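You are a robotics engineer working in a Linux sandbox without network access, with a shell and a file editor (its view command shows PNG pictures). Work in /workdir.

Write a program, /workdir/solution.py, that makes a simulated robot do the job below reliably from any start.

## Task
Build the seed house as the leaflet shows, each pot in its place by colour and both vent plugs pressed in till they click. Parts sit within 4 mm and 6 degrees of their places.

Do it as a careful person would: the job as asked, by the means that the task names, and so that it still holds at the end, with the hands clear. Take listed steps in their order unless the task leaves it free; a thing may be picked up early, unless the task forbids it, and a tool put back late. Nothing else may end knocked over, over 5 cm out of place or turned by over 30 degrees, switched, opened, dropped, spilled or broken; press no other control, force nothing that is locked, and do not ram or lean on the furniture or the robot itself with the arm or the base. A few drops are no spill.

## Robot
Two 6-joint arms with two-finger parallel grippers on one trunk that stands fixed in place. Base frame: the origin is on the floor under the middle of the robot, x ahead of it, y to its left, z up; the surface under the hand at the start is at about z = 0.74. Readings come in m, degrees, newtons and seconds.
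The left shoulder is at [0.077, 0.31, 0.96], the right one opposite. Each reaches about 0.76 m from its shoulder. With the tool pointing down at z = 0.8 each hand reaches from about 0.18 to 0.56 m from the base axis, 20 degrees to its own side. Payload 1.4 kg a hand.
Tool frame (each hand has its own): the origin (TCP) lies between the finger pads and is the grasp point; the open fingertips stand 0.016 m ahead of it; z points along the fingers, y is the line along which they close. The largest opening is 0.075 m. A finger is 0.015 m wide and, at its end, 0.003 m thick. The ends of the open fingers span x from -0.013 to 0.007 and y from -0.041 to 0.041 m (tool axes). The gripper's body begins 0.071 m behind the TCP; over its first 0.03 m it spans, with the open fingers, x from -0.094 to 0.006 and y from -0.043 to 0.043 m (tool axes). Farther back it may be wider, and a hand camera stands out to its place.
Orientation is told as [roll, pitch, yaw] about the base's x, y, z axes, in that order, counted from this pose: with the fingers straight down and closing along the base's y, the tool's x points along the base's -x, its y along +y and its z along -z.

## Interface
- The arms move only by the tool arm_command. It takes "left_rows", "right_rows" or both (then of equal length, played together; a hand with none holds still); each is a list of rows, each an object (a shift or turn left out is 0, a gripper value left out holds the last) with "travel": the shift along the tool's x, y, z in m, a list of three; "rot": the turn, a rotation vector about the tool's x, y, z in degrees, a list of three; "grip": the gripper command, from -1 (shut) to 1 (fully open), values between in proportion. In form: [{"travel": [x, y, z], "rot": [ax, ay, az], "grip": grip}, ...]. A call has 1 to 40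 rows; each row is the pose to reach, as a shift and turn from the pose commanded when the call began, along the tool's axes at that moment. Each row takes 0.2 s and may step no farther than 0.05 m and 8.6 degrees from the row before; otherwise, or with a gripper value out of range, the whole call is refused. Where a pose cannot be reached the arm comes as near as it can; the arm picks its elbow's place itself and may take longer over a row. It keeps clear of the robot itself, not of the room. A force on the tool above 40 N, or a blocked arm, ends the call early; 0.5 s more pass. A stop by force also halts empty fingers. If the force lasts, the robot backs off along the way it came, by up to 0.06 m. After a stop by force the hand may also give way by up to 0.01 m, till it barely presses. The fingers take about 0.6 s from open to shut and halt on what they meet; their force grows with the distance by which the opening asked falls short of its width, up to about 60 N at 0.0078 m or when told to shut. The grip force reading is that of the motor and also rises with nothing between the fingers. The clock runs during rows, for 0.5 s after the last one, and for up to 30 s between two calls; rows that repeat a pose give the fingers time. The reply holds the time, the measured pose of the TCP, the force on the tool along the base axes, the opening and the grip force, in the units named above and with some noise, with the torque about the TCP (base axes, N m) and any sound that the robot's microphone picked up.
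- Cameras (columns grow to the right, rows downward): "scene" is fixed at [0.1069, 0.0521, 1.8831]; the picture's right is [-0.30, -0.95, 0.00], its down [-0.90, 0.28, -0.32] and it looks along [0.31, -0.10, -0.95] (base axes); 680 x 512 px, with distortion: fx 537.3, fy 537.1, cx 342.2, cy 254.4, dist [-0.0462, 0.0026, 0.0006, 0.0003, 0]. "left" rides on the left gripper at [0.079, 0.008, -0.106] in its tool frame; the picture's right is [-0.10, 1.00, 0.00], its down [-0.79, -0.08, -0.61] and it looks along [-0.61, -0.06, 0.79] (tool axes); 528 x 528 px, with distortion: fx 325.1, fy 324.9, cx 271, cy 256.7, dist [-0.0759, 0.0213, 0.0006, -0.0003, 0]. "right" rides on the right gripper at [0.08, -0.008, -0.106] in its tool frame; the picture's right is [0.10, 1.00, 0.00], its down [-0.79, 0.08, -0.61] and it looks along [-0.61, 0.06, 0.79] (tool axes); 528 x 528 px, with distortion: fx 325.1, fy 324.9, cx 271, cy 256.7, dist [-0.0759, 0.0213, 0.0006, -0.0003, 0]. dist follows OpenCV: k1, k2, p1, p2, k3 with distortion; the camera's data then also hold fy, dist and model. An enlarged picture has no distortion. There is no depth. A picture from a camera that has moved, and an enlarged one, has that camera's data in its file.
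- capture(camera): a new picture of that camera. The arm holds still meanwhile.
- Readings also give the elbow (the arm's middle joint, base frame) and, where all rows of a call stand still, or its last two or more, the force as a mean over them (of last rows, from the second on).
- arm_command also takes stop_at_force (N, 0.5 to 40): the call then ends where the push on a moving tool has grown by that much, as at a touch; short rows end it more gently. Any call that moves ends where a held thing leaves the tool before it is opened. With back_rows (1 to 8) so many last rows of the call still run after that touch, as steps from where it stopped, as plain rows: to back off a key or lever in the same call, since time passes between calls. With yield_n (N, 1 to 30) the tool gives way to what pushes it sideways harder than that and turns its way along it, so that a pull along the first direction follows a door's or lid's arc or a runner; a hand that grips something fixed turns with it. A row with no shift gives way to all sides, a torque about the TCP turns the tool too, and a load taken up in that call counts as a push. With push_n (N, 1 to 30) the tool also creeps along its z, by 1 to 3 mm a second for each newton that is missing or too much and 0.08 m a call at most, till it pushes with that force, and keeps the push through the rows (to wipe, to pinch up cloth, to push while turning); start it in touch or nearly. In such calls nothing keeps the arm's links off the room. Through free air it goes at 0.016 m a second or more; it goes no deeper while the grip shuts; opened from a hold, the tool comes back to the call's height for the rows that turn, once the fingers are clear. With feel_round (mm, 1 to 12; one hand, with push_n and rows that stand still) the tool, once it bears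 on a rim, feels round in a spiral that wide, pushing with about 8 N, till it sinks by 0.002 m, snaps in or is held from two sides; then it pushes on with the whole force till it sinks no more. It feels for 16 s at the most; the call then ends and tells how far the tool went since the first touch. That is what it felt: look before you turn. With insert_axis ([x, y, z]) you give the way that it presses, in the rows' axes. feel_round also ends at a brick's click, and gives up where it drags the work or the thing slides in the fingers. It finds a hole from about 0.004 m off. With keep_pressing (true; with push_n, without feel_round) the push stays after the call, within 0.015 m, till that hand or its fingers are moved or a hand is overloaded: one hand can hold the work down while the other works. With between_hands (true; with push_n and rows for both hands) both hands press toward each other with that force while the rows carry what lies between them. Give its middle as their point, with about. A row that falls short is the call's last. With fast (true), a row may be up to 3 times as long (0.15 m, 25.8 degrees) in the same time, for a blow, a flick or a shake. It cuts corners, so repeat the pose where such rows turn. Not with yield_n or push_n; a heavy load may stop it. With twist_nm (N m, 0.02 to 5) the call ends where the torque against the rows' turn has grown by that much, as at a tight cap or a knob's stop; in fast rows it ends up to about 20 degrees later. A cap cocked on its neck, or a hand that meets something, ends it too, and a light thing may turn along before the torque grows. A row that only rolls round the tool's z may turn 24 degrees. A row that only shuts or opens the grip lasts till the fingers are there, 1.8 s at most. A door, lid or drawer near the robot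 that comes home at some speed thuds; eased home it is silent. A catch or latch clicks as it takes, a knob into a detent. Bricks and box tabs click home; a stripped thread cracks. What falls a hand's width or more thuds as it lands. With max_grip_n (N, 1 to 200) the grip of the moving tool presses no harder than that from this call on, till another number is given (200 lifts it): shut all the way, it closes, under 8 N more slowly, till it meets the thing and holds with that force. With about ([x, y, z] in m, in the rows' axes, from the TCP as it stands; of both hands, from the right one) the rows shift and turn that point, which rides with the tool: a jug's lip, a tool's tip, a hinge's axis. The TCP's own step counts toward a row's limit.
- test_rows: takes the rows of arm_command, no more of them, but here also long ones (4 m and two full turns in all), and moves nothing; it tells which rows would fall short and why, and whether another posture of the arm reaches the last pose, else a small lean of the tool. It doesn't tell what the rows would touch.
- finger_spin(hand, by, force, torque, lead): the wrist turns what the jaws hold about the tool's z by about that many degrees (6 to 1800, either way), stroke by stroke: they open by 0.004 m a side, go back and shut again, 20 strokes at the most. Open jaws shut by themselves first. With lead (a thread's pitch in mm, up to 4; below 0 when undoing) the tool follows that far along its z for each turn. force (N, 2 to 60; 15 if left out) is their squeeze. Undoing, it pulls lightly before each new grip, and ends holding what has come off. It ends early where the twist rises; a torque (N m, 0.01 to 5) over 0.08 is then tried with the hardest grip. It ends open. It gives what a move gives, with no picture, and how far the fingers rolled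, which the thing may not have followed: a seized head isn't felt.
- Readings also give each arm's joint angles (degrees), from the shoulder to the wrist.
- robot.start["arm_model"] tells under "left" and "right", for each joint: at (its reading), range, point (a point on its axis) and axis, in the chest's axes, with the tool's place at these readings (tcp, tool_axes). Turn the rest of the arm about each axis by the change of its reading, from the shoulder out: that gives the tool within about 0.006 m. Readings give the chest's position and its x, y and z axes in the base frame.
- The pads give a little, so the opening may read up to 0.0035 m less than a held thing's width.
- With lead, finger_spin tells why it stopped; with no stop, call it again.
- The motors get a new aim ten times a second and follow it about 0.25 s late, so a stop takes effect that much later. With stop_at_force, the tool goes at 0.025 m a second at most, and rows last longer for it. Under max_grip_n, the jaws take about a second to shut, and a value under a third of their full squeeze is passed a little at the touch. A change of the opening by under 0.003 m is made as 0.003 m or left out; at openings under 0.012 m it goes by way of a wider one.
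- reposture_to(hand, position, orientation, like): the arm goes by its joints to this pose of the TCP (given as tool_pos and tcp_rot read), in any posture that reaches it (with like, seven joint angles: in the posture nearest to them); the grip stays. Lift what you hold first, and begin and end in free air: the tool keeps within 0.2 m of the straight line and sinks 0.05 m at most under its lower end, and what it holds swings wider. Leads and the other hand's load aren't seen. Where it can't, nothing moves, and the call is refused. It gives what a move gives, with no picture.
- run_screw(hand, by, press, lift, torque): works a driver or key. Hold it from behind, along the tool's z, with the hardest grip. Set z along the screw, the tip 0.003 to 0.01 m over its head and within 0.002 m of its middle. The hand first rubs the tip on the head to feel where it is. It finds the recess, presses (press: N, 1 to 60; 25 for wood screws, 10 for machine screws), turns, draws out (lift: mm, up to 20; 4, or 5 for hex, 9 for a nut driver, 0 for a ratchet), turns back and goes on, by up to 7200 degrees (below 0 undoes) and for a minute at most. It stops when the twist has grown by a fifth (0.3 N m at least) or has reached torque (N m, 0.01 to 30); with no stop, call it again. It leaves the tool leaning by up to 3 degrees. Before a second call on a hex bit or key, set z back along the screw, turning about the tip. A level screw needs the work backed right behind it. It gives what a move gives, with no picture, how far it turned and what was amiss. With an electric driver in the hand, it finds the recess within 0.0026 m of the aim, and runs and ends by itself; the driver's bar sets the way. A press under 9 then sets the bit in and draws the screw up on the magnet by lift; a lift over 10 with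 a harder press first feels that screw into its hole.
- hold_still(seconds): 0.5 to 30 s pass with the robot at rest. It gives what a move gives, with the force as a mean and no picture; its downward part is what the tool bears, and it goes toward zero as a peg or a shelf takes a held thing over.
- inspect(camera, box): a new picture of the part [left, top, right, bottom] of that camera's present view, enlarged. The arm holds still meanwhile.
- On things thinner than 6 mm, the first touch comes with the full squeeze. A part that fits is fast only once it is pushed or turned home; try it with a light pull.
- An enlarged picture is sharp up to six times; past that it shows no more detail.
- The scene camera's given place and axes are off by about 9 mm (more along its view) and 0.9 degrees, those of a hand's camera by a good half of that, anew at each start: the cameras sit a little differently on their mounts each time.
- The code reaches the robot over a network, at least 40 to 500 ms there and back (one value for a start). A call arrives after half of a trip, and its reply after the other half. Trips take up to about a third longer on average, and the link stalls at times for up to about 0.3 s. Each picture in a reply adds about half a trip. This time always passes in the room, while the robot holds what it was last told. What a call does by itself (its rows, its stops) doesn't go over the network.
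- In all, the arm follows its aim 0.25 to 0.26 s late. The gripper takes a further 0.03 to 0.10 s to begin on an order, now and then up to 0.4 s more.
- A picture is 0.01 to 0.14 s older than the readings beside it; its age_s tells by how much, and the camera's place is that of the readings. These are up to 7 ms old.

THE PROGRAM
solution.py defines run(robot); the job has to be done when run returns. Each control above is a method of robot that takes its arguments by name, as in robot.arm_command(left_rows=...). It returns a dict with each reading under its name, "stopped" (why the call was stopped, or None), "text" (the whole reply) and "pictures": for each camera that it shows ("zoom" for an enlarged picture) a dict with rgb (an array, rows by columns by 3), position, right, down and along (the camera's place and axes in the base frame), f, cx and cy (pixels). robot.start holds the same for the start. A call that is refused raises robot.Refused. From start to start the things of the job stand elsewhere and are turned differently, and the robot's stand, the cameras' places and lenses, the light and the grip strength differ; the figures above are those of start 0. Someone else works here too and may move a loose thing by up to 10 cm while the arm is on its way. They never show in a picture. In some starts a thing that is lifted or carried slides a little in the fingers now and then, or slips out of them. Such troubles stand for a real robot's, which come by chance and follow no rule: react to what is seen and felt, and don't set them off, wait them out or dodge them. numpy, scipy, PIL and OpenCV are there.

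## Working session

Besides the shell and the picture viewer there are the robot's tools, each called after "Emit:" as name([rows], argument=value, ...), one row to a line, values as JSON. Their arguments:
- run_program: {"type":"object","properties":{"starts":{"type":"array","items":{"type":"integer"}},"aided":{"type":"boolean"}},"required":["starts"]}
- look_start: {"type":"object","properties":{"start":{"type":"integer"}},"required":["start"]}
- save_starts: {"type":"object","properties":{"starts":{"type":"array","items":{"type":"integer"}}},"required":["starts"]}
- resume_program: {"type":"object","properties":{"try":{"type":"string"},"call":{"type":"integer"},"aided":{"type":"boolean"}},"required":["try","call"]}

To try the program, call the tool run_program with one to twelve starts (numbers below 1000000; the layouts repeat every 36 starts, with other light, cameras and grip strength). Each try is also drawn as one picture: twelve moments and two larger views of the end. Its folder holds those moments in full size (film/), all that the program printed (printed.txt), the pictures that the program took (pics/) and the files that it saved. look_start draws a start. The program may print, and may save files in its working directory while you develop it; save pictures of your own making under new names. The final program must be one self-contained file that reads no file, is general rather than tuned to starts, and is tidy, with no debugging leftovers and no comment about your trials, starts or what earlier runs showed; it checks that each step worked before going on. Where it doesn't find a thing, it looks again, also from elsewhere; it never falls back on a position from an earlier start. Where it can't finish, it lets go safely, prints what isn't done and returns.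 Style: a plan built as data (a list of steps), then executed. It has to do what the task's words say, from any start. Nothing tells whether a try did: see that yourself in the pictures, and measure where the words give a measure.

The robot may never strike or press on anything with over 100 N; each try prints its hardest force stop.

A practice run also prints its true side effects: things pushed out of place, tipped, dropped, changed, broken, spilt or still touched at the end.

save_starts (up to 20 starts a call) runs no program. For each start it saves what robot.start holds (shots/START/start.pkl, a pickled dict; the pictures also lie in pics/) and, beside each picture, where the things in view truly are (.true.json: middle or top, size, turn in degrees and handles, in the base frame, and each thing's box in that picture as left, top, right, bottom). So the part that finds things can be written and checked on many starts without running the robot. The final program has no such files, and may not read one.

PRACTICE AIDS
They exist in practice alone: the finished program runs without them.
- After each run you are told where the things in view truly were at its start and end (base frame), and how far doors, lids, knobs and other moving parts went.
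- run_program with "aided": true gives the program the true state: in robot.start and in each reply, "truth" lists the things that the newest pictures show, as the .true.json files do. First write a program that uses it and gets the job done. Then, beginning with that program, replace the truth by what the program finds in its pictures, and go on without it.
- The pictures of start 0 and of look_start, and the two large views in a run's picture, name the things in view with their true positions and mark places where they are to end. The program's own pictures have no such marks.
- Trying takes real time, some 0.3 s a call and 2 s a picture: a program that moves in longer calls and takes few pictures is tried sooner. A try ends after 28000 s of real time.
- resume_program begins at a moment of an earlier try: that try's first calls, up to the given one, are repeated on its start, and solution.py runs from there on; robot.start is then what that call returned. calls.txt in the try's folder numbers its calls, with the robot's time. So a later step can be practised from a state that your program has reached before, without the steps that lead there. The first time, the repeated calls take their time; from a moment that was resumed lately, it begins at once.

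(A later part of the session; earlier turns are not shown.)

```bash
cd /workdir; cat src/f_world.py src/g_survey.py
```

```text
# ---------------------------------------------------------------- kinds of parts, and the table

@dataclass
class Block:
    """A box, with rounded upright edges, that the arms keep away from."""
    size: tuple
    z: float = 0.0
    rounding: float = 0.0

    def distance(self, points):
        beyond = np.abs(points - [0, 0, self.z + self.size[2] / 2]) - np.array(self.size) / 2
        x, y, z = beyond[..., 0] + self.rounding, beyond[..., 1] + self.rounding, beyond[..., 2]
        flat = np.hypot(np.maximum(x, 0), np.maximum(y, 0)) + np.minimum(np.maximum(x, y), 0)
        flat -= self.rounding
        return np.hypot(np.maximum(flat, 0), np.maximum(z, 0)) + np.minimum(np.maximum(flat, z), 0)

    def balls(self):
        if self.rounding:
            points = np.vstack([circle(self.rounding, z=self.z + z, count=10)
                                for z in (0, self.size[2])])
        else:
            points = np.vstack([box_edges(self.size, 0.022, z=self.z)[:, :3]] + [
                rectangle(*self.size[:2], z=self.z + z) for z in (0, self.size[2])])
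        return np.c_[points[:, :3], np.zeros(len(points))]


@dataclass(eq=False)
class Kind:
    name: str
    shape: Shape
    blocks: list
    turns: int = 1        # it looks the same after a full turn divided by this
    width: float = 0.0    # between the fingers that hold it
    opening: float = 0.0  # of the fingers that come to it or leave it
    depth: float = 0.0    # how far it sinks into its place
    play: tuple = ()      # how closely it is lined up for that: along, across (m), yaw (degrees)
    grips: np.ndarray = field(default_factory=lambda: np.zeros((0, 4, 4)))

    @property
    def round(self):
        return self.turns > 4

    def alike(self, pose):
        """All poses in which the part would look as it does in this one."""
        return pose @ turn('z', np.arange(self.turns) * 360 / self.turns)

    def balls(self):
        return np.vstack([block.balls() for block in self.blocks])

    def gripped_at(self, points, leans):
        """Adds the grips at these points, leaning along the fingers' faces, that fit the part."""
        grips = np.array([shift(*point) @ turn('y', -lean) @ DOWN for point in points for lean in leans])
        balls = hand_balls(self.opening)
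        room = np.min([block.distance(apply(grips, balls[:, :3])) - balls[:, 3]
                       for block in self.blocks], (0, 2))
        self.grips = np.concatenate([self.grips, grips[room > 0.0015]])
        return self


def pane_kind(name, length):
    offsets = np.arange(-3, 4) * (length / 2 - 0.045) / 3
    kind = Kind(name, pane_shape(length), [Block((length, PANE_THICKNESS, PANE_HEIGHT))], 2,
                PANE_THICKNESS, 0.022, 0.1017, (0.002, 0.0007, 0.05 / length))
    return kind.gripped_at([(x, 0, PANE_HEIGHT - 0.012) for x in offsets], range(-30, 46, 5))


def fixture(name, size):
    return Kind(name, Shape(box_edges(size, 0.007), [box(size)]), [Block(size)])


BASE = Kind('base', base_shape(), [Block(BASE_SIZE)], 2, 0.028, 0.046)
BASE.grips = np.array([web @ turn('y', -lean) @ DOWN for lean in range(0, 41, 5) for web in (
    standing(0, 0, 0, 0.033), standing(0.032, 0.032, 90, 0.033), standing(-0.032, -0.032, 90, 0.033))])
POT = Kind('pot', pot_shape(), [Block((0.044, 0.044, 0.046), 0, 0.022)], 24, 0.042, 0.062, 0.018,
           (0.002, 0.002, 90)).gripped_at([(0, 0, 0.039)], range(-10, 61, 5))
POST = Kind('post', post_shape(), [Block(POST_SIZE)], 4, 0.0195, 0.040, 0.0223, (0.001, 0.001, 1.5)
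            ).gripped_at([(0, 0, 0.105)], range(-20, 51, 5))
LONG_PANE, SHORT_PANE = pane_kind('long pane', 0.198), pane_kind('short pane', 0.138)
ROOF = Kind('roof', roof_shape(), [Block(ROOF_SIZE), Block(HANDLE_SIZE, ROOF_SIZE[2])], 2, 0.0136,
            0.040, 0.008, (0.001, 0.001, 0.4)).gripped_at([(0, 0, 0.0315)], range(-20, 46, 5))
PLUG = Kind('plug', plug_shape(), [Block((0.036, 0.036, 0.009), 0, 0.018),
                                   Block((0.022, 0.022, 0.016), 0.009, 0.011)], 24, 0.021, 0.040,
            0.006, (0.001, 0.001, 90)).gripped_at([(0, 0, 0.028)], range(-10, 21, 5)
                                                  ).gripped_at([(-0.006, 0, 0.0265)], range(25, 56, 5))
GOOD_FIT = 0.42


@dataclass(eq=False)
class Thing:
    kind: Kind
    pose: np.ndarray
    colour: str = ''
    built_in: bool = False

    def __str__(self):
        return f'{self.colour} {self.kind.name}'.strip()

    def distance(self, points):
        local = apply(inverse(self.pose), points)
        return np.min([block.distance(local) for block in self.kind.blocks], 0)


PARKED = np.array([40, -5, 108, 65, 0, 0])


def arm_balls(arm, joints, opening, carried=None):
    """Middles and radii of balls over the forearm, the hand and what it carries."""
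    frames = link_frames(arm.root, joints)
    hand = hand_balls(opening) if carried is None else np.vstack([hand_balls(opening), carried])
    fore = [(x, 0, ELBOW_RISE) for x in np.linspace(0.03, FOREARM + 0.01, 7)] + [(0, 0, 0)]
    middles = np.concatenate([apply(frames[-1], hand[:, :3]), apply(frames[2], fore),
                              apply(frames[3], [(0.03, 0, 0), (0.07, 0, 0.03)])], -2)
    return middles, np.r_[hand[:, 3], [0.042] * 10]


class World:
    """What is known about the things on the table, and how to move the arms among them."""

    def __init__(self, robot):
        self.robot = robot
        self.arms = {side: Arm(robot, side) for side in SIDE}
        self.things = [Thing(fixture('platform', (0.27, 0.87, 0.08)), shift(0.025, 0, 0.8)),
                       Thing(fixture('mast', (0.08, 0.08, 0.7)), shift(-0.04, 0, 0.88))]
        self.base = None
        self.random = np.random.default_rng(0)

    def all(self, kind):
        return [thing for thing in self.things if thing.kind is kind]

    def other(self, arm):
        return self.arms['left' if arm.side == 'right' else 'right']

    def resting(self, but=()):
        held = [arm.load for arm in self.arms.values()]
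        return [thing for thing in self.things if thing not in held and thing not in but]

    def carried_balls(self, arm):
        if arm.load is not None:
            balls = arm.load.kind.balls()
            return np.c_[apply(arm.in_hand, balls[:, :3]), balls[:, 3]]

    def clearance(self, arm, joints, opening, carried=None, but=(), partner=True):
        """Least distance from the arm to anything else, for each set of joint angles."""
        middles, radii = arm_balls(arm, joints.reshape(-1, 6), opening, carried)
        room = np.minimum((middles[..., 2] - radii).min(1) - TABLE, 0.06)
        for thing in self.resting(but):
            near = np.flatnonzero((thing.distance(middles[:, ::6]) - radii[::6]).min(1) < 0.11)
            room[near] = np.minimum(room[near], (thing.distance(middles[near]) - radii).min(1))
        if partner:
            room = np.minimum(room, self.arms_gap(arm, joints.reshape(-1, 6), self.other(arm).joints))
        return room.reshape(joints.shape[:-1])

    def arms_gap(self, arm, joints, their_joints):
        """Distance to the other arm, less a margin for the fingers and for both arms' errors."""
        ours, radii = arm_balls(arm, joints, OPENING)
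        theirs, sizes = arm_balls(self.other(arm), their_joints, OPENING)
        gaps = norm(ours[:, radii > 0, None] - theirs[sizes > 0]) - sizes[sizes > 0]
        return (gaps - radii[radii > 0, None]).min((1, 2)) - 0.035

    def route(self, arm, goal, opening):
        """Straight joint paths, by way of at most two corners, that keep clear of everything."""
        start, carried = arm.joints, self.carried_balls(arm)
        ends = self.clearance(arm, np.array([start, goal]), opening, carried)

        def leg(first, second):
            count = int(np.abs(second - first) @ [0.5, 0.5, 0.4, 0.3, 0.3, 0.15] / 1.2) + 3
            return np.linspace(first, second, count)

        def safe(path):
            tips = arm.tool_at(path)[:, :3, 3]
            wanted = np.min([end + 0.2 * norm(tips - arm.tool_at(joints)[:3, 3]) - 0.003
                             for end, joints in zip(ends, (start, goal))], 0)
            return all((self.clearance(arm, path[first::4], opening, carried)
                        > np.minimum(wanted, 0.022)[first::4]).all()
                       for first in range(min(4, len(path))))

        def raised(joints, height):
            pose = shift(z=height) @ arm.tool_at(joints)
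            options = arm.joints_for(np.array([
                shift(*(-back * unit((pose[:3, 3] - arm.root) * [1, 1, 0]))) @ pose
                for back in (0, 0.03, 0.06, 0.1)]))
            return np.clip(options[np.argmax(options[:, 2] > 30)], JOINT_LOW + 5, JOINT_HIGH - 5)

        ways = [[]]
        for height in (0.04, 0.08, 0.13, 0.19):
            up, over = raised(start, height), raised(goal, height)
            ways += [[up], [over], [raised((start + goal) / 2, height)], [up, over]]
        for _ in range(60):
            ways.append([np.clip(raised(end, self.random.uniform(0.02, 0.2))
                                 + self.random.normal(size=6) * 10, JOINT_LOW + 5, JOINT_HIGH - 5)
                         for end in (start, goal)])
        for way in ways:
            corners = [start, *way, goal]
            legs = [leg(a, b) for a, b in zip(corners, corners[1:])]
            if all(safe(path) for path in legs):
                return legs
        return None

    def run_along(self, arm, legs, opening=None):
        if not arm.follow(legs, opening=opening, rest=2):
            raise Trouble(f'the {arm.side} arm was stopped on its way')

    def travel(self, arm, goal, opening=None):
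        """Takes the arm to these joint angles through free air."""
        legs = self.route(arm, goal, max(opening or 0, arm.opening))
        if not legs:
            raise Trouble(f'the {arm.side} arm finds no free way')
        self.run_along(arm, legs, opening)

    def park(self, arm):
        """Takes the arm out of the other's way."""
        goal = PARKED * [SIDE[arm.side], 1, 1, 1, 1, 1]
        if np.abs(arm.joints - goal).max() > 8:
            self.travel(arm, goal)

    def blinds(self, but):
        """Solids of all things but some."""
        return [solid for thing in self.things if thing not in but
                for solid in placed(thing.kind.shape.solids, thing.pose, 0.001)]

    def look(self, arm, close_ups=()):
        """A picture from the hand, followed by enlargements around groups of points."""
        pictures = [arm.look()]
        for points in close_ups:
            pixels = pictures[0].project(points)
            half = np.clip(np.ptp(pixels, axis=0).max() / 2 + 12, 48, 200)
            middle = np.clip((pixels.min(0) + pixels.max(0)) / 2, half, pictures[0].size - 1 - half)
            pictures.append(arm.look([*middle - half, *middle + half]))
        other = self.other(arm)
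        for picture in pictures:
            picture.blinds += other.solids()
        for holder in (arm, other):
            if holder.load:
                holder.load.pose = holder.tool @ holder.in_hand
        return pictures

    def measure(self, thing, pictures, doubt, guess=None):
        """Fits a thing where it is believed to be, allowing for the camera's own error."""
        guess = thing.pose if guess is None else guess
        carry = adjoint(inverse(guess) @ pictures[0].pose)
        doubt = doubt + carry @ pictures[0].doubt @ carry.T
        if thing.kind.round:
            doubt = doubt * np.outer(*[[1, 1, 1, 1, 1, 0]] * 2)
        return fit_pose(pictures, thing.kind.shape, guess, doubt, self.blinds([thing]))

    def register(self, pictures, doubt):
        """Corrects the pictures' pose by the base, which is taken to be where it is believed."""
        fit = self.measure(self.base, pictures, doubt)
        if fit.agreement < GOOD_FIT:
            raise Trouble('the base is not where it was')
        carry = adjoint(inverse(pictures[0].pose) @ self.base.pose)
        doubt = carry @ np.linalg.inv(fit.information + 1e4 * np.eye(6)) @ carry.T
        for picture in pictures:
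            picture.move(self.base.pose @ inverse(fit.pose))
            picture.doubt = doubt

    def move_house(self, pose):
        """Notes a new place of the base and of all that is built on it."""
        change = standing(*pose[:2, 3], heading(pose)) @ inverse(self.base.pose)
        for thing in self.things:
            if thing is self.base or thing.built_in:
                thing.pose = change @ thing.pose

    def viewpoints(self, arm, points, near, far):
        """Joint angles from which the hand's camera has all these points above its fingers."""
        around, down, spin, sideways, upward, distance = self.random.uniform(
            [0, 5, 0, -15, -30, near], [360, 70, 360, 15, -5, far], (20000, 6)).T
        cameras = (shift(*points.mean(0)) @ turn('z', around) @ turn('y', 180 + down)
                   @ shift(z=-distance) @ turn('z', spin) @ turn('x', upward) @ turn('y', sideways))
        local = apply(inverse(cameras), points)
        right, below = local[..., 0] / local[..., 2], local[..., 1] / local[..., 2]
        framed = (np.abs(right) < 0.68) & (below > -0.68) & (below < 0.5 * np.abs(right) - 0.16)
        joints = arm.joints_for(cameras[framed.all(1)] @ inverse(arm.mount))
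        return joints[joint_room(arm.readings_for(joints)) > 8]

    def go_to_see(self, arm, points, but=(), liking=None, near=0.2, far=0.5, their_path=None):
        """Takes the hand's camera to where it sees the points well, clear of the other arm's path.

        The liking scores joint angles together with the directions in which they look.
        """
        joints, other = self.viewpoints(arm, points, near, far), self.other(arm)
        eyes = (arm.tool_at(joints) @ arm.mount)[:, :3, 3]
        towards = points.mean(0) - eyes
        score = -10 * norm(towards) - np.abs(joints - arm.joints).max(1, initial=0) / 100
        score += liking(joints, unit(towards)) if liking else 0
        order = np.argsort(-score)[:400]
        order = order[self.clearance(arm, joints[order], arm.opening) > 0.025]
        for theirs in () if their_path is None else their_path:
            order = order[self.arms_gap(arm, joints[order], theirs) > 0.01]
        blinds = self.blinds(but) + other.solids()
        order = sorted(order[:60], key=lambda i: 8 * hidden(eyes[i], points, blinds).mean() - score[i])
        for index in order[:8]:
            legs = self.route(arm, joints[index], arm.opening)
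            if legs:
                return self.run_along(arm, legs)
        raise Trouble(f'the {arm.side} arm finds no place to look from')
# ---------------------------------------------------------------- finding the things

def zone(name, size):
    """A space to keep out of, which hides nothing."""
    return Kind(name, Shape(np.zeros((0, 6)), []), [Block(size)])


def lattice(xs, ys, zs):
    return np.array(list(itertools.product(xs, ys, zs)), float)


def frame_points(length, width, z, step):
    return outline(rectangle(length, width, z=z), step)[:, :3]


def ring(radius, z):
    return circle(radius, z=z, count=12)[:, :3]


def pane_marks(kind):
    end, top = kind.blocks[0].size[0] / 2, PANE_HEIGHT - 0.002
    return ('green', lattice(np.linspace(0.008 - end, end - 0.008, 8), [0], [top]),
            np.vstack([lattice([-end - 0.014, end + 0.014], [0], [top]),
                       lattice([0], [-0.018, 0.018], [top])]))


UNSEEN = zone('unseen', (0.8, 1.8, 0.16))
FAR_SIDE = zone('far side', (0.4, 1.8, 0.3))
RACK, HOLDER = fixture('rack', (0.11, 0.17, 0.024)), fixture('holder', (0.2, 0.05, 0.026))
LEAFLET = Kind('leaflet', Shape(outline(rectangle(0.297, 0.42), 0.01), []),
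               [Block((0.297, 0.42, 0.15), -0.15)])
# For each kind a tint, points that show it and points around that do not.
MARKS = {
    BASE: ('green', lattice(np.linspace(-0.113, 0.113, 6), np.linspace(-0.083, 0.083, 4), [0.028]),
           frame_points(0.29, 0.23, 0.028, 0.06)),
    ROOF: ('green', np.vstack([frame_points(0.222, 0.155, 0.012, 0.04),
                               lattice([-0.04, 0, 0.04], [0], [0.012])]),
           np.vstack([frame_points(0.27, 0.21, 0.012, 0.06),
                      lattice(np.linspace(-0.08, 0.08, 5), [-0.045, 0.045], [0.012])])),
    POT: ('green', ring(0.007, 0.046), ring(0.024, 0.046)),
    PLUG: ('red', ring(0.009, 0.012), ring(0.03, 0.012)),
    POST: ('white', np.vstack([lattice([-0.005, 0.005], [-0.005, 0.005], [0.124]), [(0, 0, 0.07)]]),
           lattice([0], [-0.026, 0.026], [0.124])),
    LONG_PANE: pane_marks(LONG_PANE), SHORT_PANE: pane_marks(SHORT_PANE),
    LEAFLET: ('white', frame_points(0.277, 0.4, 0, 0.07), frame_points(0.33, 0.45, 0, 0.07))}
# How the things stand about: kinds with their poses, how many such groups there are, yaws to try.
GROUPS = {
    'base': ([(BASE, shift())], 1, range(0, 180, 4)),
    'leaflet': ([(LEAFLET, shift(z=0.129) @ turn('y', -60))], 1, range(-40, 41, 3)),
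    'roof': ([(ROOF, shift())], 1, range(0, 180, 4)),
    'rack': ([(RACK, shift())] + [(kind, shift(0, 0.036 * i - 0.054, 0.006)) for i, kind in
                                  enumerate([LONG_PANE, LONG_PANE, SHORT_PANE, SHORT_PANE])],
             1, range(0, 360, 3)),
    'holder': ([(HOLDER, shift())] + [(POST, shift(0.052 * i - 0.078, 0, 0.006)) for i in range(4)],
               1, range(0, 180, 3)),
    'pots': ([(POT, shift())], 6, [0]),
    'plugs': ([(PLUG, shift())], 2, [0])}
CELL, RIM = 0.004, 68
CELLS = np.stack(np.meshgrid(np.arange(0.14 - RIM * CELL, 0.86 + RIM * CELL, CELL),
                             np.arange(-0.6 - RIM * CELL, 0.74 + RIM * CELL, CELL),
                             [TABLE], indexing='ij'), -1)[:, :, 0]


def top_view(pictures, tint, height):
    """How much the pictures speak for this tint at a height over each cell of the table."""
    view = np.zeros(CELLS.shape[:2], np.float32)
    for picture in pictures:
        towards = CELLS + [0, 0, height] - picture.pose[:3, 3]
        weight = np.clip(2 * towards[..., 2] ** 2 / (towards ** 2).sum(-1) - 0.5, 0, 1)
        pixels = picture.project(CELLS[weight > 0] + [0, 0, height])
        if len(pixels):
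            columns, rows = np.clip(np.round(pixels), 0, picture.size - 1).astype(int).T
            view[weight > 0] += weight[weight > 0] * picture.tint(tint)[rows, columns]
    return view


def candidates(pictures, parts, yaws):
    """Poses on the table at which the tints fit a group of parts, the best first."""
    points, keys, weights = zip(*[
        (point, (MARKS[kind][0], round(point[2], 3)), sign / len(marks) / len(parts))
        for kind, place in parts if kind in MARKS for sign, marks in zip((1, -1), MARKS[kind][1:])
        for point in apply(place, marks)])
    views = {key: top_view(pictures, *key) for key in set(keys)}
    rows, columns = np.array(CELLS.shape[:2]) - 2 * RIM
    best, best_yaw = np.zeros((2, rows, columns), np.float32)
    for yaw in yaws:
        cells = np.round(apply(turn('z', yaw), points)[:, :2] / CELL).astype(int) + RIM
        score = sum(weight * views[key][i:i + rows, j:j + columns]
                    for key, weight, (i, j) in zip(keys, weights, np.clip(cells, 0, 2 * RIM)))
        score = cv2.GaussianBlur(score, (0, 0), 0.8)
        best, best_yaw = np.maximum(best, score), np.where(score > best, yaw, best_yaw)
    peaks = np.argwhere((best > 0.2) & (best == cv2.dilate(best, np.ones((9, 9)))))
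    return [standing(*CELLS[i + RIM, j + RIM, :2], best_yaw[i, j])
            for i, j in sorted(peaks, key=lambda peak: -best[tuple(peak)])]


def confirm(world, pictures, parts, guess):
    """Fits a group's edges in the pictures that show it best; gives its pose, or None."""
    kinds = [kind for kind, _ in parts]
    shape = joined([(kind.shape, place) for kind, place in parts if kind in MARKS])
    group = Thing(kinds[0] if kinds[0].round else Kind('group', shape, []), guess)
    points, blinds = apply(guess, shape.edges[:, :3]), world.blinds([])

    def shown(picture):
        eye = picture.pose[:3, 3]
        share = np.mean(picture.covers(picture.project(points))
                        & ~hidden(eye, points, picture.blinds + blinds))
        return (share > 0.45) * share ** 2 / norm(eye - guess[:3, 3])

    for picture in sorted(filter(shown, pictures), key=shown, reverse=True)[:3]:
        fit = world.measure(group, [picture], spread(0.004, 0.001, 0.3, 2))
        DBG.append((kinds[0].name, guess, fit))
        if fit.agreement > 0.5:
            return standing(*fit.pose[:2, 3], heading(fit.pose))
    return None


def detect(world, pictures, name, count):
    """Adds to the world up to so many groups of one sort that the pictures show."""
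    parts, _, yaws = GROUPS[name]
    found, tries = [], count + 6
    for guess in candidates(pictures, parts, yaws):
        taken = [thing for thing in world.resting() if len(thing.kind.shape.edges)]
        if all(thing.distance(guess[:3, 3] + [0, 0, 0.01]) > 0.012 for thing in taken):
            pose, tries = confirm(world, pictures, parts, guess), tries - 1
            if pose is not None:
                found.append([Thing(kind, pose @ place) for kind, place in parts])
                world.things += found[-1]
        if len(found) == count or not tries:
            break
    return found


def look_at(world, arm, x, y):
    """A picture of the table around a spot, from well above."""
    def liking(joints, towards):
        return 25 * (arm.tool_at(joints) @ arm.mount)[:, 2, 3] - 4 * towards[:, 2]

    world.go_to_see(arm, apply(standing(x, y), rectangle(0.16, 0.16)), liking=liking, near=0.27, far=0.6)
    return world.look(arm)[0]


def get_to_know(world, arm):
    """Learns the arm's errors by looking at the base from where they are least known."""
    base = world.base
    for _ in range(12):
        points = apply(base.pose, rectangle(0.22, 0.16, z=BASE_SIZE[2]))
        world.go_to_see(arm, points, [base], near=0.2, far=0.42,
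                        liking=lambda joints, towards: arm.ignorance(joints) - 3 * towards[:, 2])
        pictures = world.look(arm)
        fit = world.measure(base, pictures, spread(0.008, 0.002, 0.3, 2))
        if fit.agreement > 0.6:
            arm.sight(pictures[0], fit)
            base.pose = calibrate([arm for arm in world.arms.values() if arm.sightings], fit.pose)
        if len(arm.sightings) >= 6:
            return
    raise Trouble(f'the {arm.side} hand does not get to see the base')
```

```bash
cd /workdir; cat src/h_skills.py; echo ------; cat dev/x12.py; echo ------; cat dev/x10.py; echo -----; cat dev/t37.py; echo ----; cat dev/t36.py; echo; echo ----; head -20 dev/t28.py
```

```text
# ---------------------------------------------------------------- taking and placing

BACK_OFF = 0.045
ON_TABLE = spread(0.003, 0.0007, 0.3, 1.5)
IN_FINGERS = spread(0.002, 0.002, 1.5, 1.5)
PANES = (LONG_PANE, SHORT_PANE)
SHOULDER = np.eye(6)[1]


def raised(pose, height):
    return shift(z=height) @ pose


def backed(tool, distance=BACK_OFF):
    return tool @ shift(z=-distance)


def close_up(thing):
    """Points around which a picture is to be enlarged; only a plug is small enough to need it."""
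    return [apply(thing.pose, box_edges((0.04, 0.04, 0.025), 0.04)[:, :3])] * (thing.kind is PLUG)


def see(world, thing, pictures, doubt=ON_TABLE):
    """Measures a thing anew; tells whether it is there."""
    fit = world.measure(thing, pictures, doubt)
    if fit.agreement >= GOOD_FIT:
        thing.pose = fit.pose
    return fit.agreement >= GOOD_FIT


def see_load(world, arm, pictures):
    """Measures, with the hand's own camera, how the load lies in the fingers."""
    thing = arm.load
    doubt = IN_FINGERS * np.outer(*[[1, 1, 1, 1, 1, not thing.kind.round]] * 2)
    fit = fit_pose(pictures, thing.kind.shape, thing.pose, doubt, world.blinds([thing]))
    if fit.agreement >= GOOD_FIT:
        thing.pose, arm.in_hand = fit.pose, inverse(arm.tool) @ fit.pose


def close_on(world, arm, thing, grip):
    """Comes to the thing, looks at it from near by and shuts the fingers on it."""
    kind = thing.kind
    world.travel(arm, arm.joints_for(backed(thing.pose @ grip)), kind.opening)
    if not see(world, thing, world.look(arm, close_up(thing))):
        raise Trouble(f'the {thing} is not where it was')
    tool = thing.pose @ grip
    arm.follow([arm.line(arm.tool, backed(tool, 0.03)), arm.line(backed(tool, 0.03), tool)], 0.05)
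    arm.set_fingers(0)
    arm.load, arm.in_hand = thing, inverse(arm.tool) @ thing.pose
    arm.in_hand[1, 3] = inverse(grip)[1, 3]


def take(world, arm, thing, grip, lift):
    close_on(world, arm, thing, grip)
    arm.follow([arm.line(arm.tool, raised(arm.tool, lift))], 0.06, rest=2)
    thing.pose = arm.tool @ arm.in_hand
    if thing.kind not in PANES:
        see_load(world, arm, world.look(arm, close_up(thing)))


def let_go(arm):
    thing = arm.load
    thing.pose = arm.tool @ arm.in_hand
    arm.set_fingers(thing.kind.opening)
    arm.load = None
    arm.follow([arm.line(arm.tool, backed(arm.tool))], 0.06, rest=2)


def shoulder_turn(arm, joints, height):
    """How far the shoulder alone has to turn to bring the load to this height."""
    levels = (arm.tool_at(np.array([joints, joints + SHOULDER])) @ arm.in_hand)[:, 2, 3]
    return (height - levels[0]) / (levels[1] - levels[0])


def miss(arm, joints, mouth):
    """By how many times its play the load would miss the mouth if the shoulder lowered it."""
    joints = joints + SHOULDER * shoulder_turn(arm, joints, mouth[2, 3])
    off = inverse(mouth) @ arm.tool_at(joints) @ arm.in_hand
    return np.r_[off[:2, 3], heading(off)] / arm.load.kind.play


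def line_up(arm, mouth):
    """Trims single joints, while friction holds the others, till the load hovers over the mouth."""
    extra = np.zeros(6)
    for count in range(16):
        left = miss(arm, arm.joints, mouth)
        effects = 100 * (np.array([miss(arm, arm.joints + nudge, mouth) for nudge in 0.01 * np.eye(6)]) - left)
        level = abs((arm.tool @ arm.in_hand)[2, 3] - mouth[2, 3] - 0.007) < 0.002
        if level and norm(left) < 0.8 + count / 20:
            return
        step = np.zeros(6)
        for _ in range(2):
            if norm(left) > 0.6:
                steps = -(effects @ left) / (norm(effects) ** 2 + 0.5)
                joint = 2 + np.argmin(norm(left + steps[:, None] * effects)[2:])
                step[joint], left = step[joint] + steps[joint], left + steps[joint] * effects[joint]
        step = np.clip(step, -2, 2)
        step[1] = shoulder_turn(arm, arm.joints + step, mouth[2, 3] + 0.007)
        step[1] *= abs(step[1]) > 0.25
        before = arm.read
        arm.send([before + step + np.sign(step) * (0.8 * FRICTION_LAG + extra)] * 2)
        extra += 0.6 * np.clip(np.sign(step) * (before + step - arm.read), -0.3, 0.3)


def hover(arm, mouth):
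    """Brings the load to where the shoulder alone would lower it into the mouth."""
    joints = arm.joints_for(mouth @ inverse(arm.in_hand))
    joints += SHOULDER * shoulder_turn(arm, joints, mouth[2, 3] + 0.011)
    arm.follow([np.linspace(arm.joints, joints, 5)], 0.04)
    line_up(arm, mouth)


def dip(arm, height):
    """Lowers the load by the shoulder, leaning a little against the elbow's wish to follow."""
    angle = shoulder_turn(arm, arm.joints, height) + FRICTION_LAG[1]
    arm.send([arm.read + [0, angle, -0.25, 0, 0, 0]] * 2)


def post_watcher(world, arm, seat):
    """The other hand's view of a pane and of the two loose posts whose grooves take it."""
    pane, eye = arm.load, world.other(arm)
    ends = np.outer([-0.5, 0.5], [pane.kind.blocks[0].size[0], 0, 0])
    tops = apply(raised(seat, pane.kind.depth), ends)
    posts = [min(world.all(POST), key=lambda post: post.distance(top)) for top in tops]
    station(world, eye, seat, np.vstack([tops + [0, 0, z] for z in (-0.1, 0, 0, 0.08)]), posts,
            lambda _, towards: -8 * np.abs(np.abs(towards @ seat[:3, 1]) - 0.3))

    def observe(doubt):
        pictures = world.look(eye, tops[:, None])
        world.register(pictures, ON_TABLE)
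        if not see(world, pane, pictures, doubt):
            raise Trouble(f'the {pane} is not to be seen')
        arm.in_hand = inverse(arm.tool) @ pane.pose
        fits = [world.measure(post, [pictures[0], zoom], spread(0.0004, 0.0002, 1.2, 1))
                for post, zoom in zip(posts, pictures[1:])]
        heads = np.array([apply(inverse(seat) @ fit.pose, [0, 0, POST_SIZE[2]]) for fit in fits])
        along, across, height = (apply(inverse(seat) @ pane.pose, ends) - heads).T
        inside = (np.abs(along).max() < 0.0092 and np.ptp(along) < 0.017
                  and np.abs(across).max() < 0.0014 and height.max() < -0.003)
        yaw = np.degrees(np.arctan2(*(heads[1] - heads[0])[1::-1]))
        return seat @ standing(*heads.mean(0)[:2], yaw, pane.kind.depth), inside
    return observe


def corner_heights(thing, mouth):
    return apply(inverse(mouth) @ thing.pose, rectangle(*thing.kind.blocks[0].size[:2]))[:, 2]


def roof_watcher(world, arm, seat):
    """The other hand's view of the roof over the house."""
    roof, eye, mouth = arm.load, world.other(arm), raised(seat, ROOF.depth)
    points = np.vstack([apply(mouth, rectangle(*ROOF_SIZE[:2])),
                        apply(world.base.pose, rectangle(*BASE_SIZE[:2], z=BASE_SIZE[2]))])
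    station(world, eye, seat, points, [world.base], lambda _, towards: -6 * np.abs(towards[:, 2] + 0.6))

    def observe(doubt):
        pictures = world.look(eye, [points])
        world.register(pictures, ON_TABLE)
        if not see(world, roof, pictures, doubt):
            raise Trouble('the roof is not to be seen')
        arm.in_hand = inverse(arm.tool) @ roof.pose
        return mouth, corner_heights(roof, mouth).max() < -0.003
    return observe


def own_watcher(world, arm, seat):
    """The hand's own view of a small load and of the hole for it."""
    thing = arm.load
    host = world.all(ROOF)[0] if thing.kind is PLUG else world.base
    place = inverse(host.pose) @ raised(seat, thing.kind.depth)

    def observe(_):
        thing.pose = arm.tool @ arm.in_hand
        pictures = world.look(arm, close_up(thing))
        see_load(world, arm, pictures)
        fit = world.measure(host, pictures, ON_TABLE)
        if fit.agreement < GOOD_FIT:
            raise Trouble(f'the {host} is not where it was')
        mouth = fit.pose @ place
        return mouth, (inverse(mouth) @ thing.pose)[2, 3] < -0.0025
    return observe


def station(world, eye, seat, points, but, liking):
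    """Places the free hand where it sees the points and leaves the other room for its work."""
    arm = world.other(eye)
    tools = raised(seat, np.linspace(0, arm.load.kind.depth + 0.03, 3)) @ inverse(arm.in_hand)
    world.go_to_see(eye, points, [arm.load, *but], liking, their_path=arm.joints_for(tools))


def insert(world, arm, seat):
    """Probes with the load till it is seen to be in the mouth of its place, then lowers it home."""
    thing, kind = arm.load, arm.load.kind
    world.travel(arm, arm.joints_for(raised(seat, kind.depth + 0.02) @ inverse(arm.in_hand)))
    watcher = post_watcher if kind in PANES else roof_watcher if kind is ROOF else own_watcher
    observe = watcher(world, arm, seat)
    mouth, inside = observe(spread(0.004, 0.003, 1.5, 1.5))
    hovering, trims = False, 0
    for _ in range(40):
        if not hovering:
            hover(arm, mouth)
            hovering, trims = True, 0
        elif norm(miss(arm, arm.joints, mouth)) > 1.3 + 0.3 * trims:
            line_up(arm, mouth)
            trims += 1
        else:
            dip(arm, mouth[2, 3] - 0.0065)
            hovering = False
        mouth, inside = observe(spread(0.001, 0.001, 0.5, 0.5))
        if inside:
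            break
    else:
        raise Trouble(f'the {thing} does not go in')
    home = mouth @ shift(z=-kind.depth - 0.001)
    arm.follow([arm.line(arm.tool, home @ inverse(arm.in_hand))], 0.04)
    return observe
------
TRUTH={}
class Truthy(Counted):
    def __getattr__(s,k):
        g=Counted.__getattr__(s,k)
        def h(**kw):
            r=g(**kw)
            for t in r.get('truth') or []: TRUTH[(t['name'],tuple(np.round(t['centre'],2)))]=t
            return r
        return h
SHOTS=[]
def shot(arm,p,tag):
    q=Picture.__new__(Picture);q.__dict__.update(vars(p));q.maps={}
    SHOTS.append(dict(tag=tag,side=arm.side,pic=vars(q),read=arm.read.copy(),lead=arm.lead))
def run(robot):
    robot=Truthy(robot);t0=time.process_time()
    for t in robot.start['truth']: TRUTH[(t['name'],tuple(np.round(t['centre'],2)))]=t
    W=World(robot);L,R=W.arms['left'],W.arms['right']
    try:
        W.things+=[Thing(UNSEEN,standing(.55,.1)),Thing(FAR_SIDE,standing(.78,.1))]
        for a in(L,R):
            assert a.find_fingers(Picture(robot.start['pictures'][a.side]));a.reset_aim()
        W.park(L)
        shot(R,look_at(W,R,.42,.03),'first')
        W.base=Thing(BASE,tpose([t for t in TRUTH.values() if t['name']=='seed house base'][0]));W.things.append(W.base);true=W.base.pose
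        get_to_know(W,R);pass
        for x,y in((.3,0),(.58,-.05),(.42,-.2),(.42,-.4)): shot(R,look_at(W,R,x,y),'survey')
        W.park(R);get_to_know(W,L);print('base L',mm(inverse(true)@W.base.pose),CALLS[0])
        for x,y in((.3,.25),(.6,.2),(.6,.48),(.35,.52)): shot(L,look_at(W,L,x,y),'survey')
        W.park(L);p=Picture(robot.capture(camera='scene')['pictures']['scene']);shot(L,p,'scene')
        m=np.zeros(p.rgb.shape[:2],'u1');cv2.fillConvexPoly(m,cv2.convexHull(p.project(box_edges((.3,.8,.26),.1,.76,.07,.74)[:,:3]).astype('i4')),1)
        hsv=cv2.cvtColor(p.rgb,cv2.COLOR_RGB2HSV);m&=((hsv[...,1]<50)&(hsv[...,2]>110)).astype('u1');m=cv2.morphologyEx(m,cv2.MORPH_OPEN,np.ones((3,3)))
        n,lab,st,_=cv2.connectedComponentsWithStats(cv2.dilate(m,np.ones((7,7))))
        if n>1:
            x,y,w,h=st[1+np.argmax(st[1:,4]),:4];shot(L,Picture(robot.inspect(camera='scene',box=[int(x),int(y),int(x+w),int(y+h)])['pictures']['zoom']),'leafzoom')
    finally:
        pickle.dump(dict(shots=SHOTS,truth=list(TRUTH.values()),errors={a.side:a.errors for a in(L,R)},base=W.base and W.base.pose),open('data.pkl','wb'))
        if W.base: save_state(W,'cal')
------
def run(robot):
    robot=Counted(robot)
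    try:
        W=load_state(robot,'/workdir/runs/027_start0/plug.pkl');L,R=W.arms['left'],W.arms['right'];B=W.base
        roof=W.all(ROOF)[0];plug=L.load
        P=PLUG.alike(roof.pose@shift(-.0675,0,.0062));seat=P[np.argmin(abs(backward('left',P@inverse(L.in_hand))[:,5]))]
        W.travel(L,backward('left',raised(seat,.026)@inverse(L.in_hand)));ob=own_watcher(W,L,seat);mouth,_=ob(0)
        hover(L,mouth);mouth,_=ob(0);line_up(L,mouth);dip(L,mouth[2,3]-.0065);mouth,_=ob(0)
        let_go(L);plug.pose=mouth@shift(z=-.005);save_state(W,'loose')
        P=PLUG.alike(plug.pose)@shift(z=.025)@turn('y',-10)@DOWN@shift(-.001,0,-.0155);tool=P[np.argmin(abs(backward('left',P)[:,5]))]
        W.travel(L,backward('left',raised(tool,.02)));old=plug.pose;print(see(W,plug,W.look(L,close_up(plug))),mm(inverse(old)@plug.pose));tool=shift(*(plug.pose-old)[:3,3])@tool
        L.set_fingers(0);L.follow([L.line(L.tool,tool)],.03)
        a0=L.aim.copy();T0=L.tool;q0=L.joints
        for d in range(5,75,5):
            L.send([a0+backward('left',raised(T0,-d/1000))-q0]*2);r=L.reply
            print(d,r['left_force'],((L.tool-T0)[:3,3]*1000).round(1),(L.joints-q0).round(1))
            if 'click' in r['text'] or r['stopped']: break
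        L.send([a0,a0]);L.follow([L.line(L.tool,raised(L.tool,.03))],.05)
    finally: dump()
-----
exec(open('/workdir/dev/t28.py').read().split("if __name__")[0])
class FakeRobot:
    def __init__(s,n): s.start=pickle.load(open(f'/workdir/shots/{n%36}/start.pkl','rb'))
def paint(picture,pose):
    wall=np.vstack([circle(r,z=z,count=24)[:,:3] for r,z in((.0211,.0462),(.0222,.043),(.0222,.039),(.0202,.028),(.019,.02))])
    points=apply(pose,wall);points=points[~hidden(picture.pose[:3,3],points,placed(POT.shape.solids,pose))]
    return np.median(sample(picture.rgb,picture.project(points)[None])[0],0)
rows=[];tiles=[]
for s in range(24):
    D=loaddata(glob.glob(f'runs/03[01]_start{s}')[0]);P=[e['pic'] for e in D['shots'] if e['tag']=='survey'];W=World(FakeRobot(s))
    for n,pose in pickle.load(open(f'dev/found{s}.pkl','rb')):
        if n!='pot': continue
        pts=apply(pose,POT.shape.edges[:,:3])
        ps=[p for p in P if (p.covers(p.project(pts))&~hidden(p.pose[:3,3],pts,p.blinds)).mean()>.9]
        for p in sorted(ps,key=lambda p:norm(p.pose[:3,3]-pose[:3,3]))[:2]:
            f=W.measure(Thing(POT,pose),[p],spread(.004,.001,.3,2))
            if f.agreement>.6:
                c=paint(p,f.pose);rows.append(np.r_[s,c]);u=p.project(f.pose[:3,3]+[0,0,.03]);tiles.append(cv2.getRectSubPix(p.rgb,(60,60),tuple(u)))
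rows=np.array(rows);r,g,b=rows[:,1:].T;hue=np.degrees(np.arctan2(np.sqrt(3)*(g-b),2*r-g-b))
print(len(rows),np.sort(hue).round().astype(int).tolist())
o=np.argsort(hue);save([tiles[i] for i in o],'a',25)
----
exec(open('/workdir/dev/t28.py').read().split("if __name__")[0])
class FakeRobot:
    def __init__(s,n): s.start=pickle.load(open(f'/workdir/shots/{n%36}/start.pkl','rb'))
OUT={};ims=[]
for s in map(int,sys.argv[1:]):
    p=glob.glob(f'runs/03[01]_start{s}')[0];D=loaddata(p);W=World(FakeRobot(s));P=[e['pic'] for e in D['shots'] if e['tag']=='survey'];line=[];DBG=[];t0=time.time()
    first=D['shots'][0]['pic'];f=detect(W,[first],'base',1);line.append('first %d %.2f'%(len(f),DBG[-1][2].agreement if DBG else 0));W.things=W.things[:2]
    for name,(parts,count,yaws) in GROUPS.items():
        DBG=[];f=detect(W,P,name,count);a=[d[2].agreement for d in DBG]
        line.append(f"{name} {len(f)}{'!!!' if len(f)<count else ''} {min([x for x in a if x>.5],default=0):.2f}"+(' rej'+','.join('%.2f'%x for x in a if x<=.5) if min(a,default=1)<=.5 else ''))
    err=max(min([norm(t.pose[:2,3]-u['centre'][:2]) for t in W.all(KINDS[u['name']])],default=9) for u in D['truth'])
    print(s,' | '.join(line),'err %.0f'%(err*1000),'t %.0f'%(time.time()-t0),flush=True)
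    pickle.dump([(t.kind.name,t.pose) for t in W.things[2:]],open(f'dev/found{s}.pkl','wb'))
    if len(sys.argv)==2: save([draw(q,[(t.kind.shape,t.pose,(255,0,255)) for t in W.things[2:]],1)[:420] for q in P],'a',4)

----
exec(open('/workdir/dev/lib.py').read())
def loaddata(p):
    D=pickle.load(open(p+'/data.pkl','rb'))
    for e in D['shots']:
        q=Picture.__new__(Picture);q.__dict__.update(e['pic']);e['pic']=q
    return D
KINDS={'seed house base':BASE,'corner post':POST,'long pane':LONG_PANE,'short pane':SHORT_PANE,'seedling pot':POT,'seed house roof':ROOF,'vent plug':PLUG}
def tpose(t): return standing(*t['centre'][:2],t['yaw'],t['centre'][2]-t['size'][2]/2)
if __name__=='__main__':
    D=loaddata(sys.argv[1])
    for t in D['truth']:
        if t['name'] not in KINDS or 'plug' in t['name']: print(t)
    save([draw(e['pic'],[(KINDS[t['name']].shape,tpose(t),(255,0,255)) for t in D['truth'] if t['name'] in KINDS]*(e['tag']!='leafzoom'),1) for e in D['shots']],'a',4,(480,480))
```

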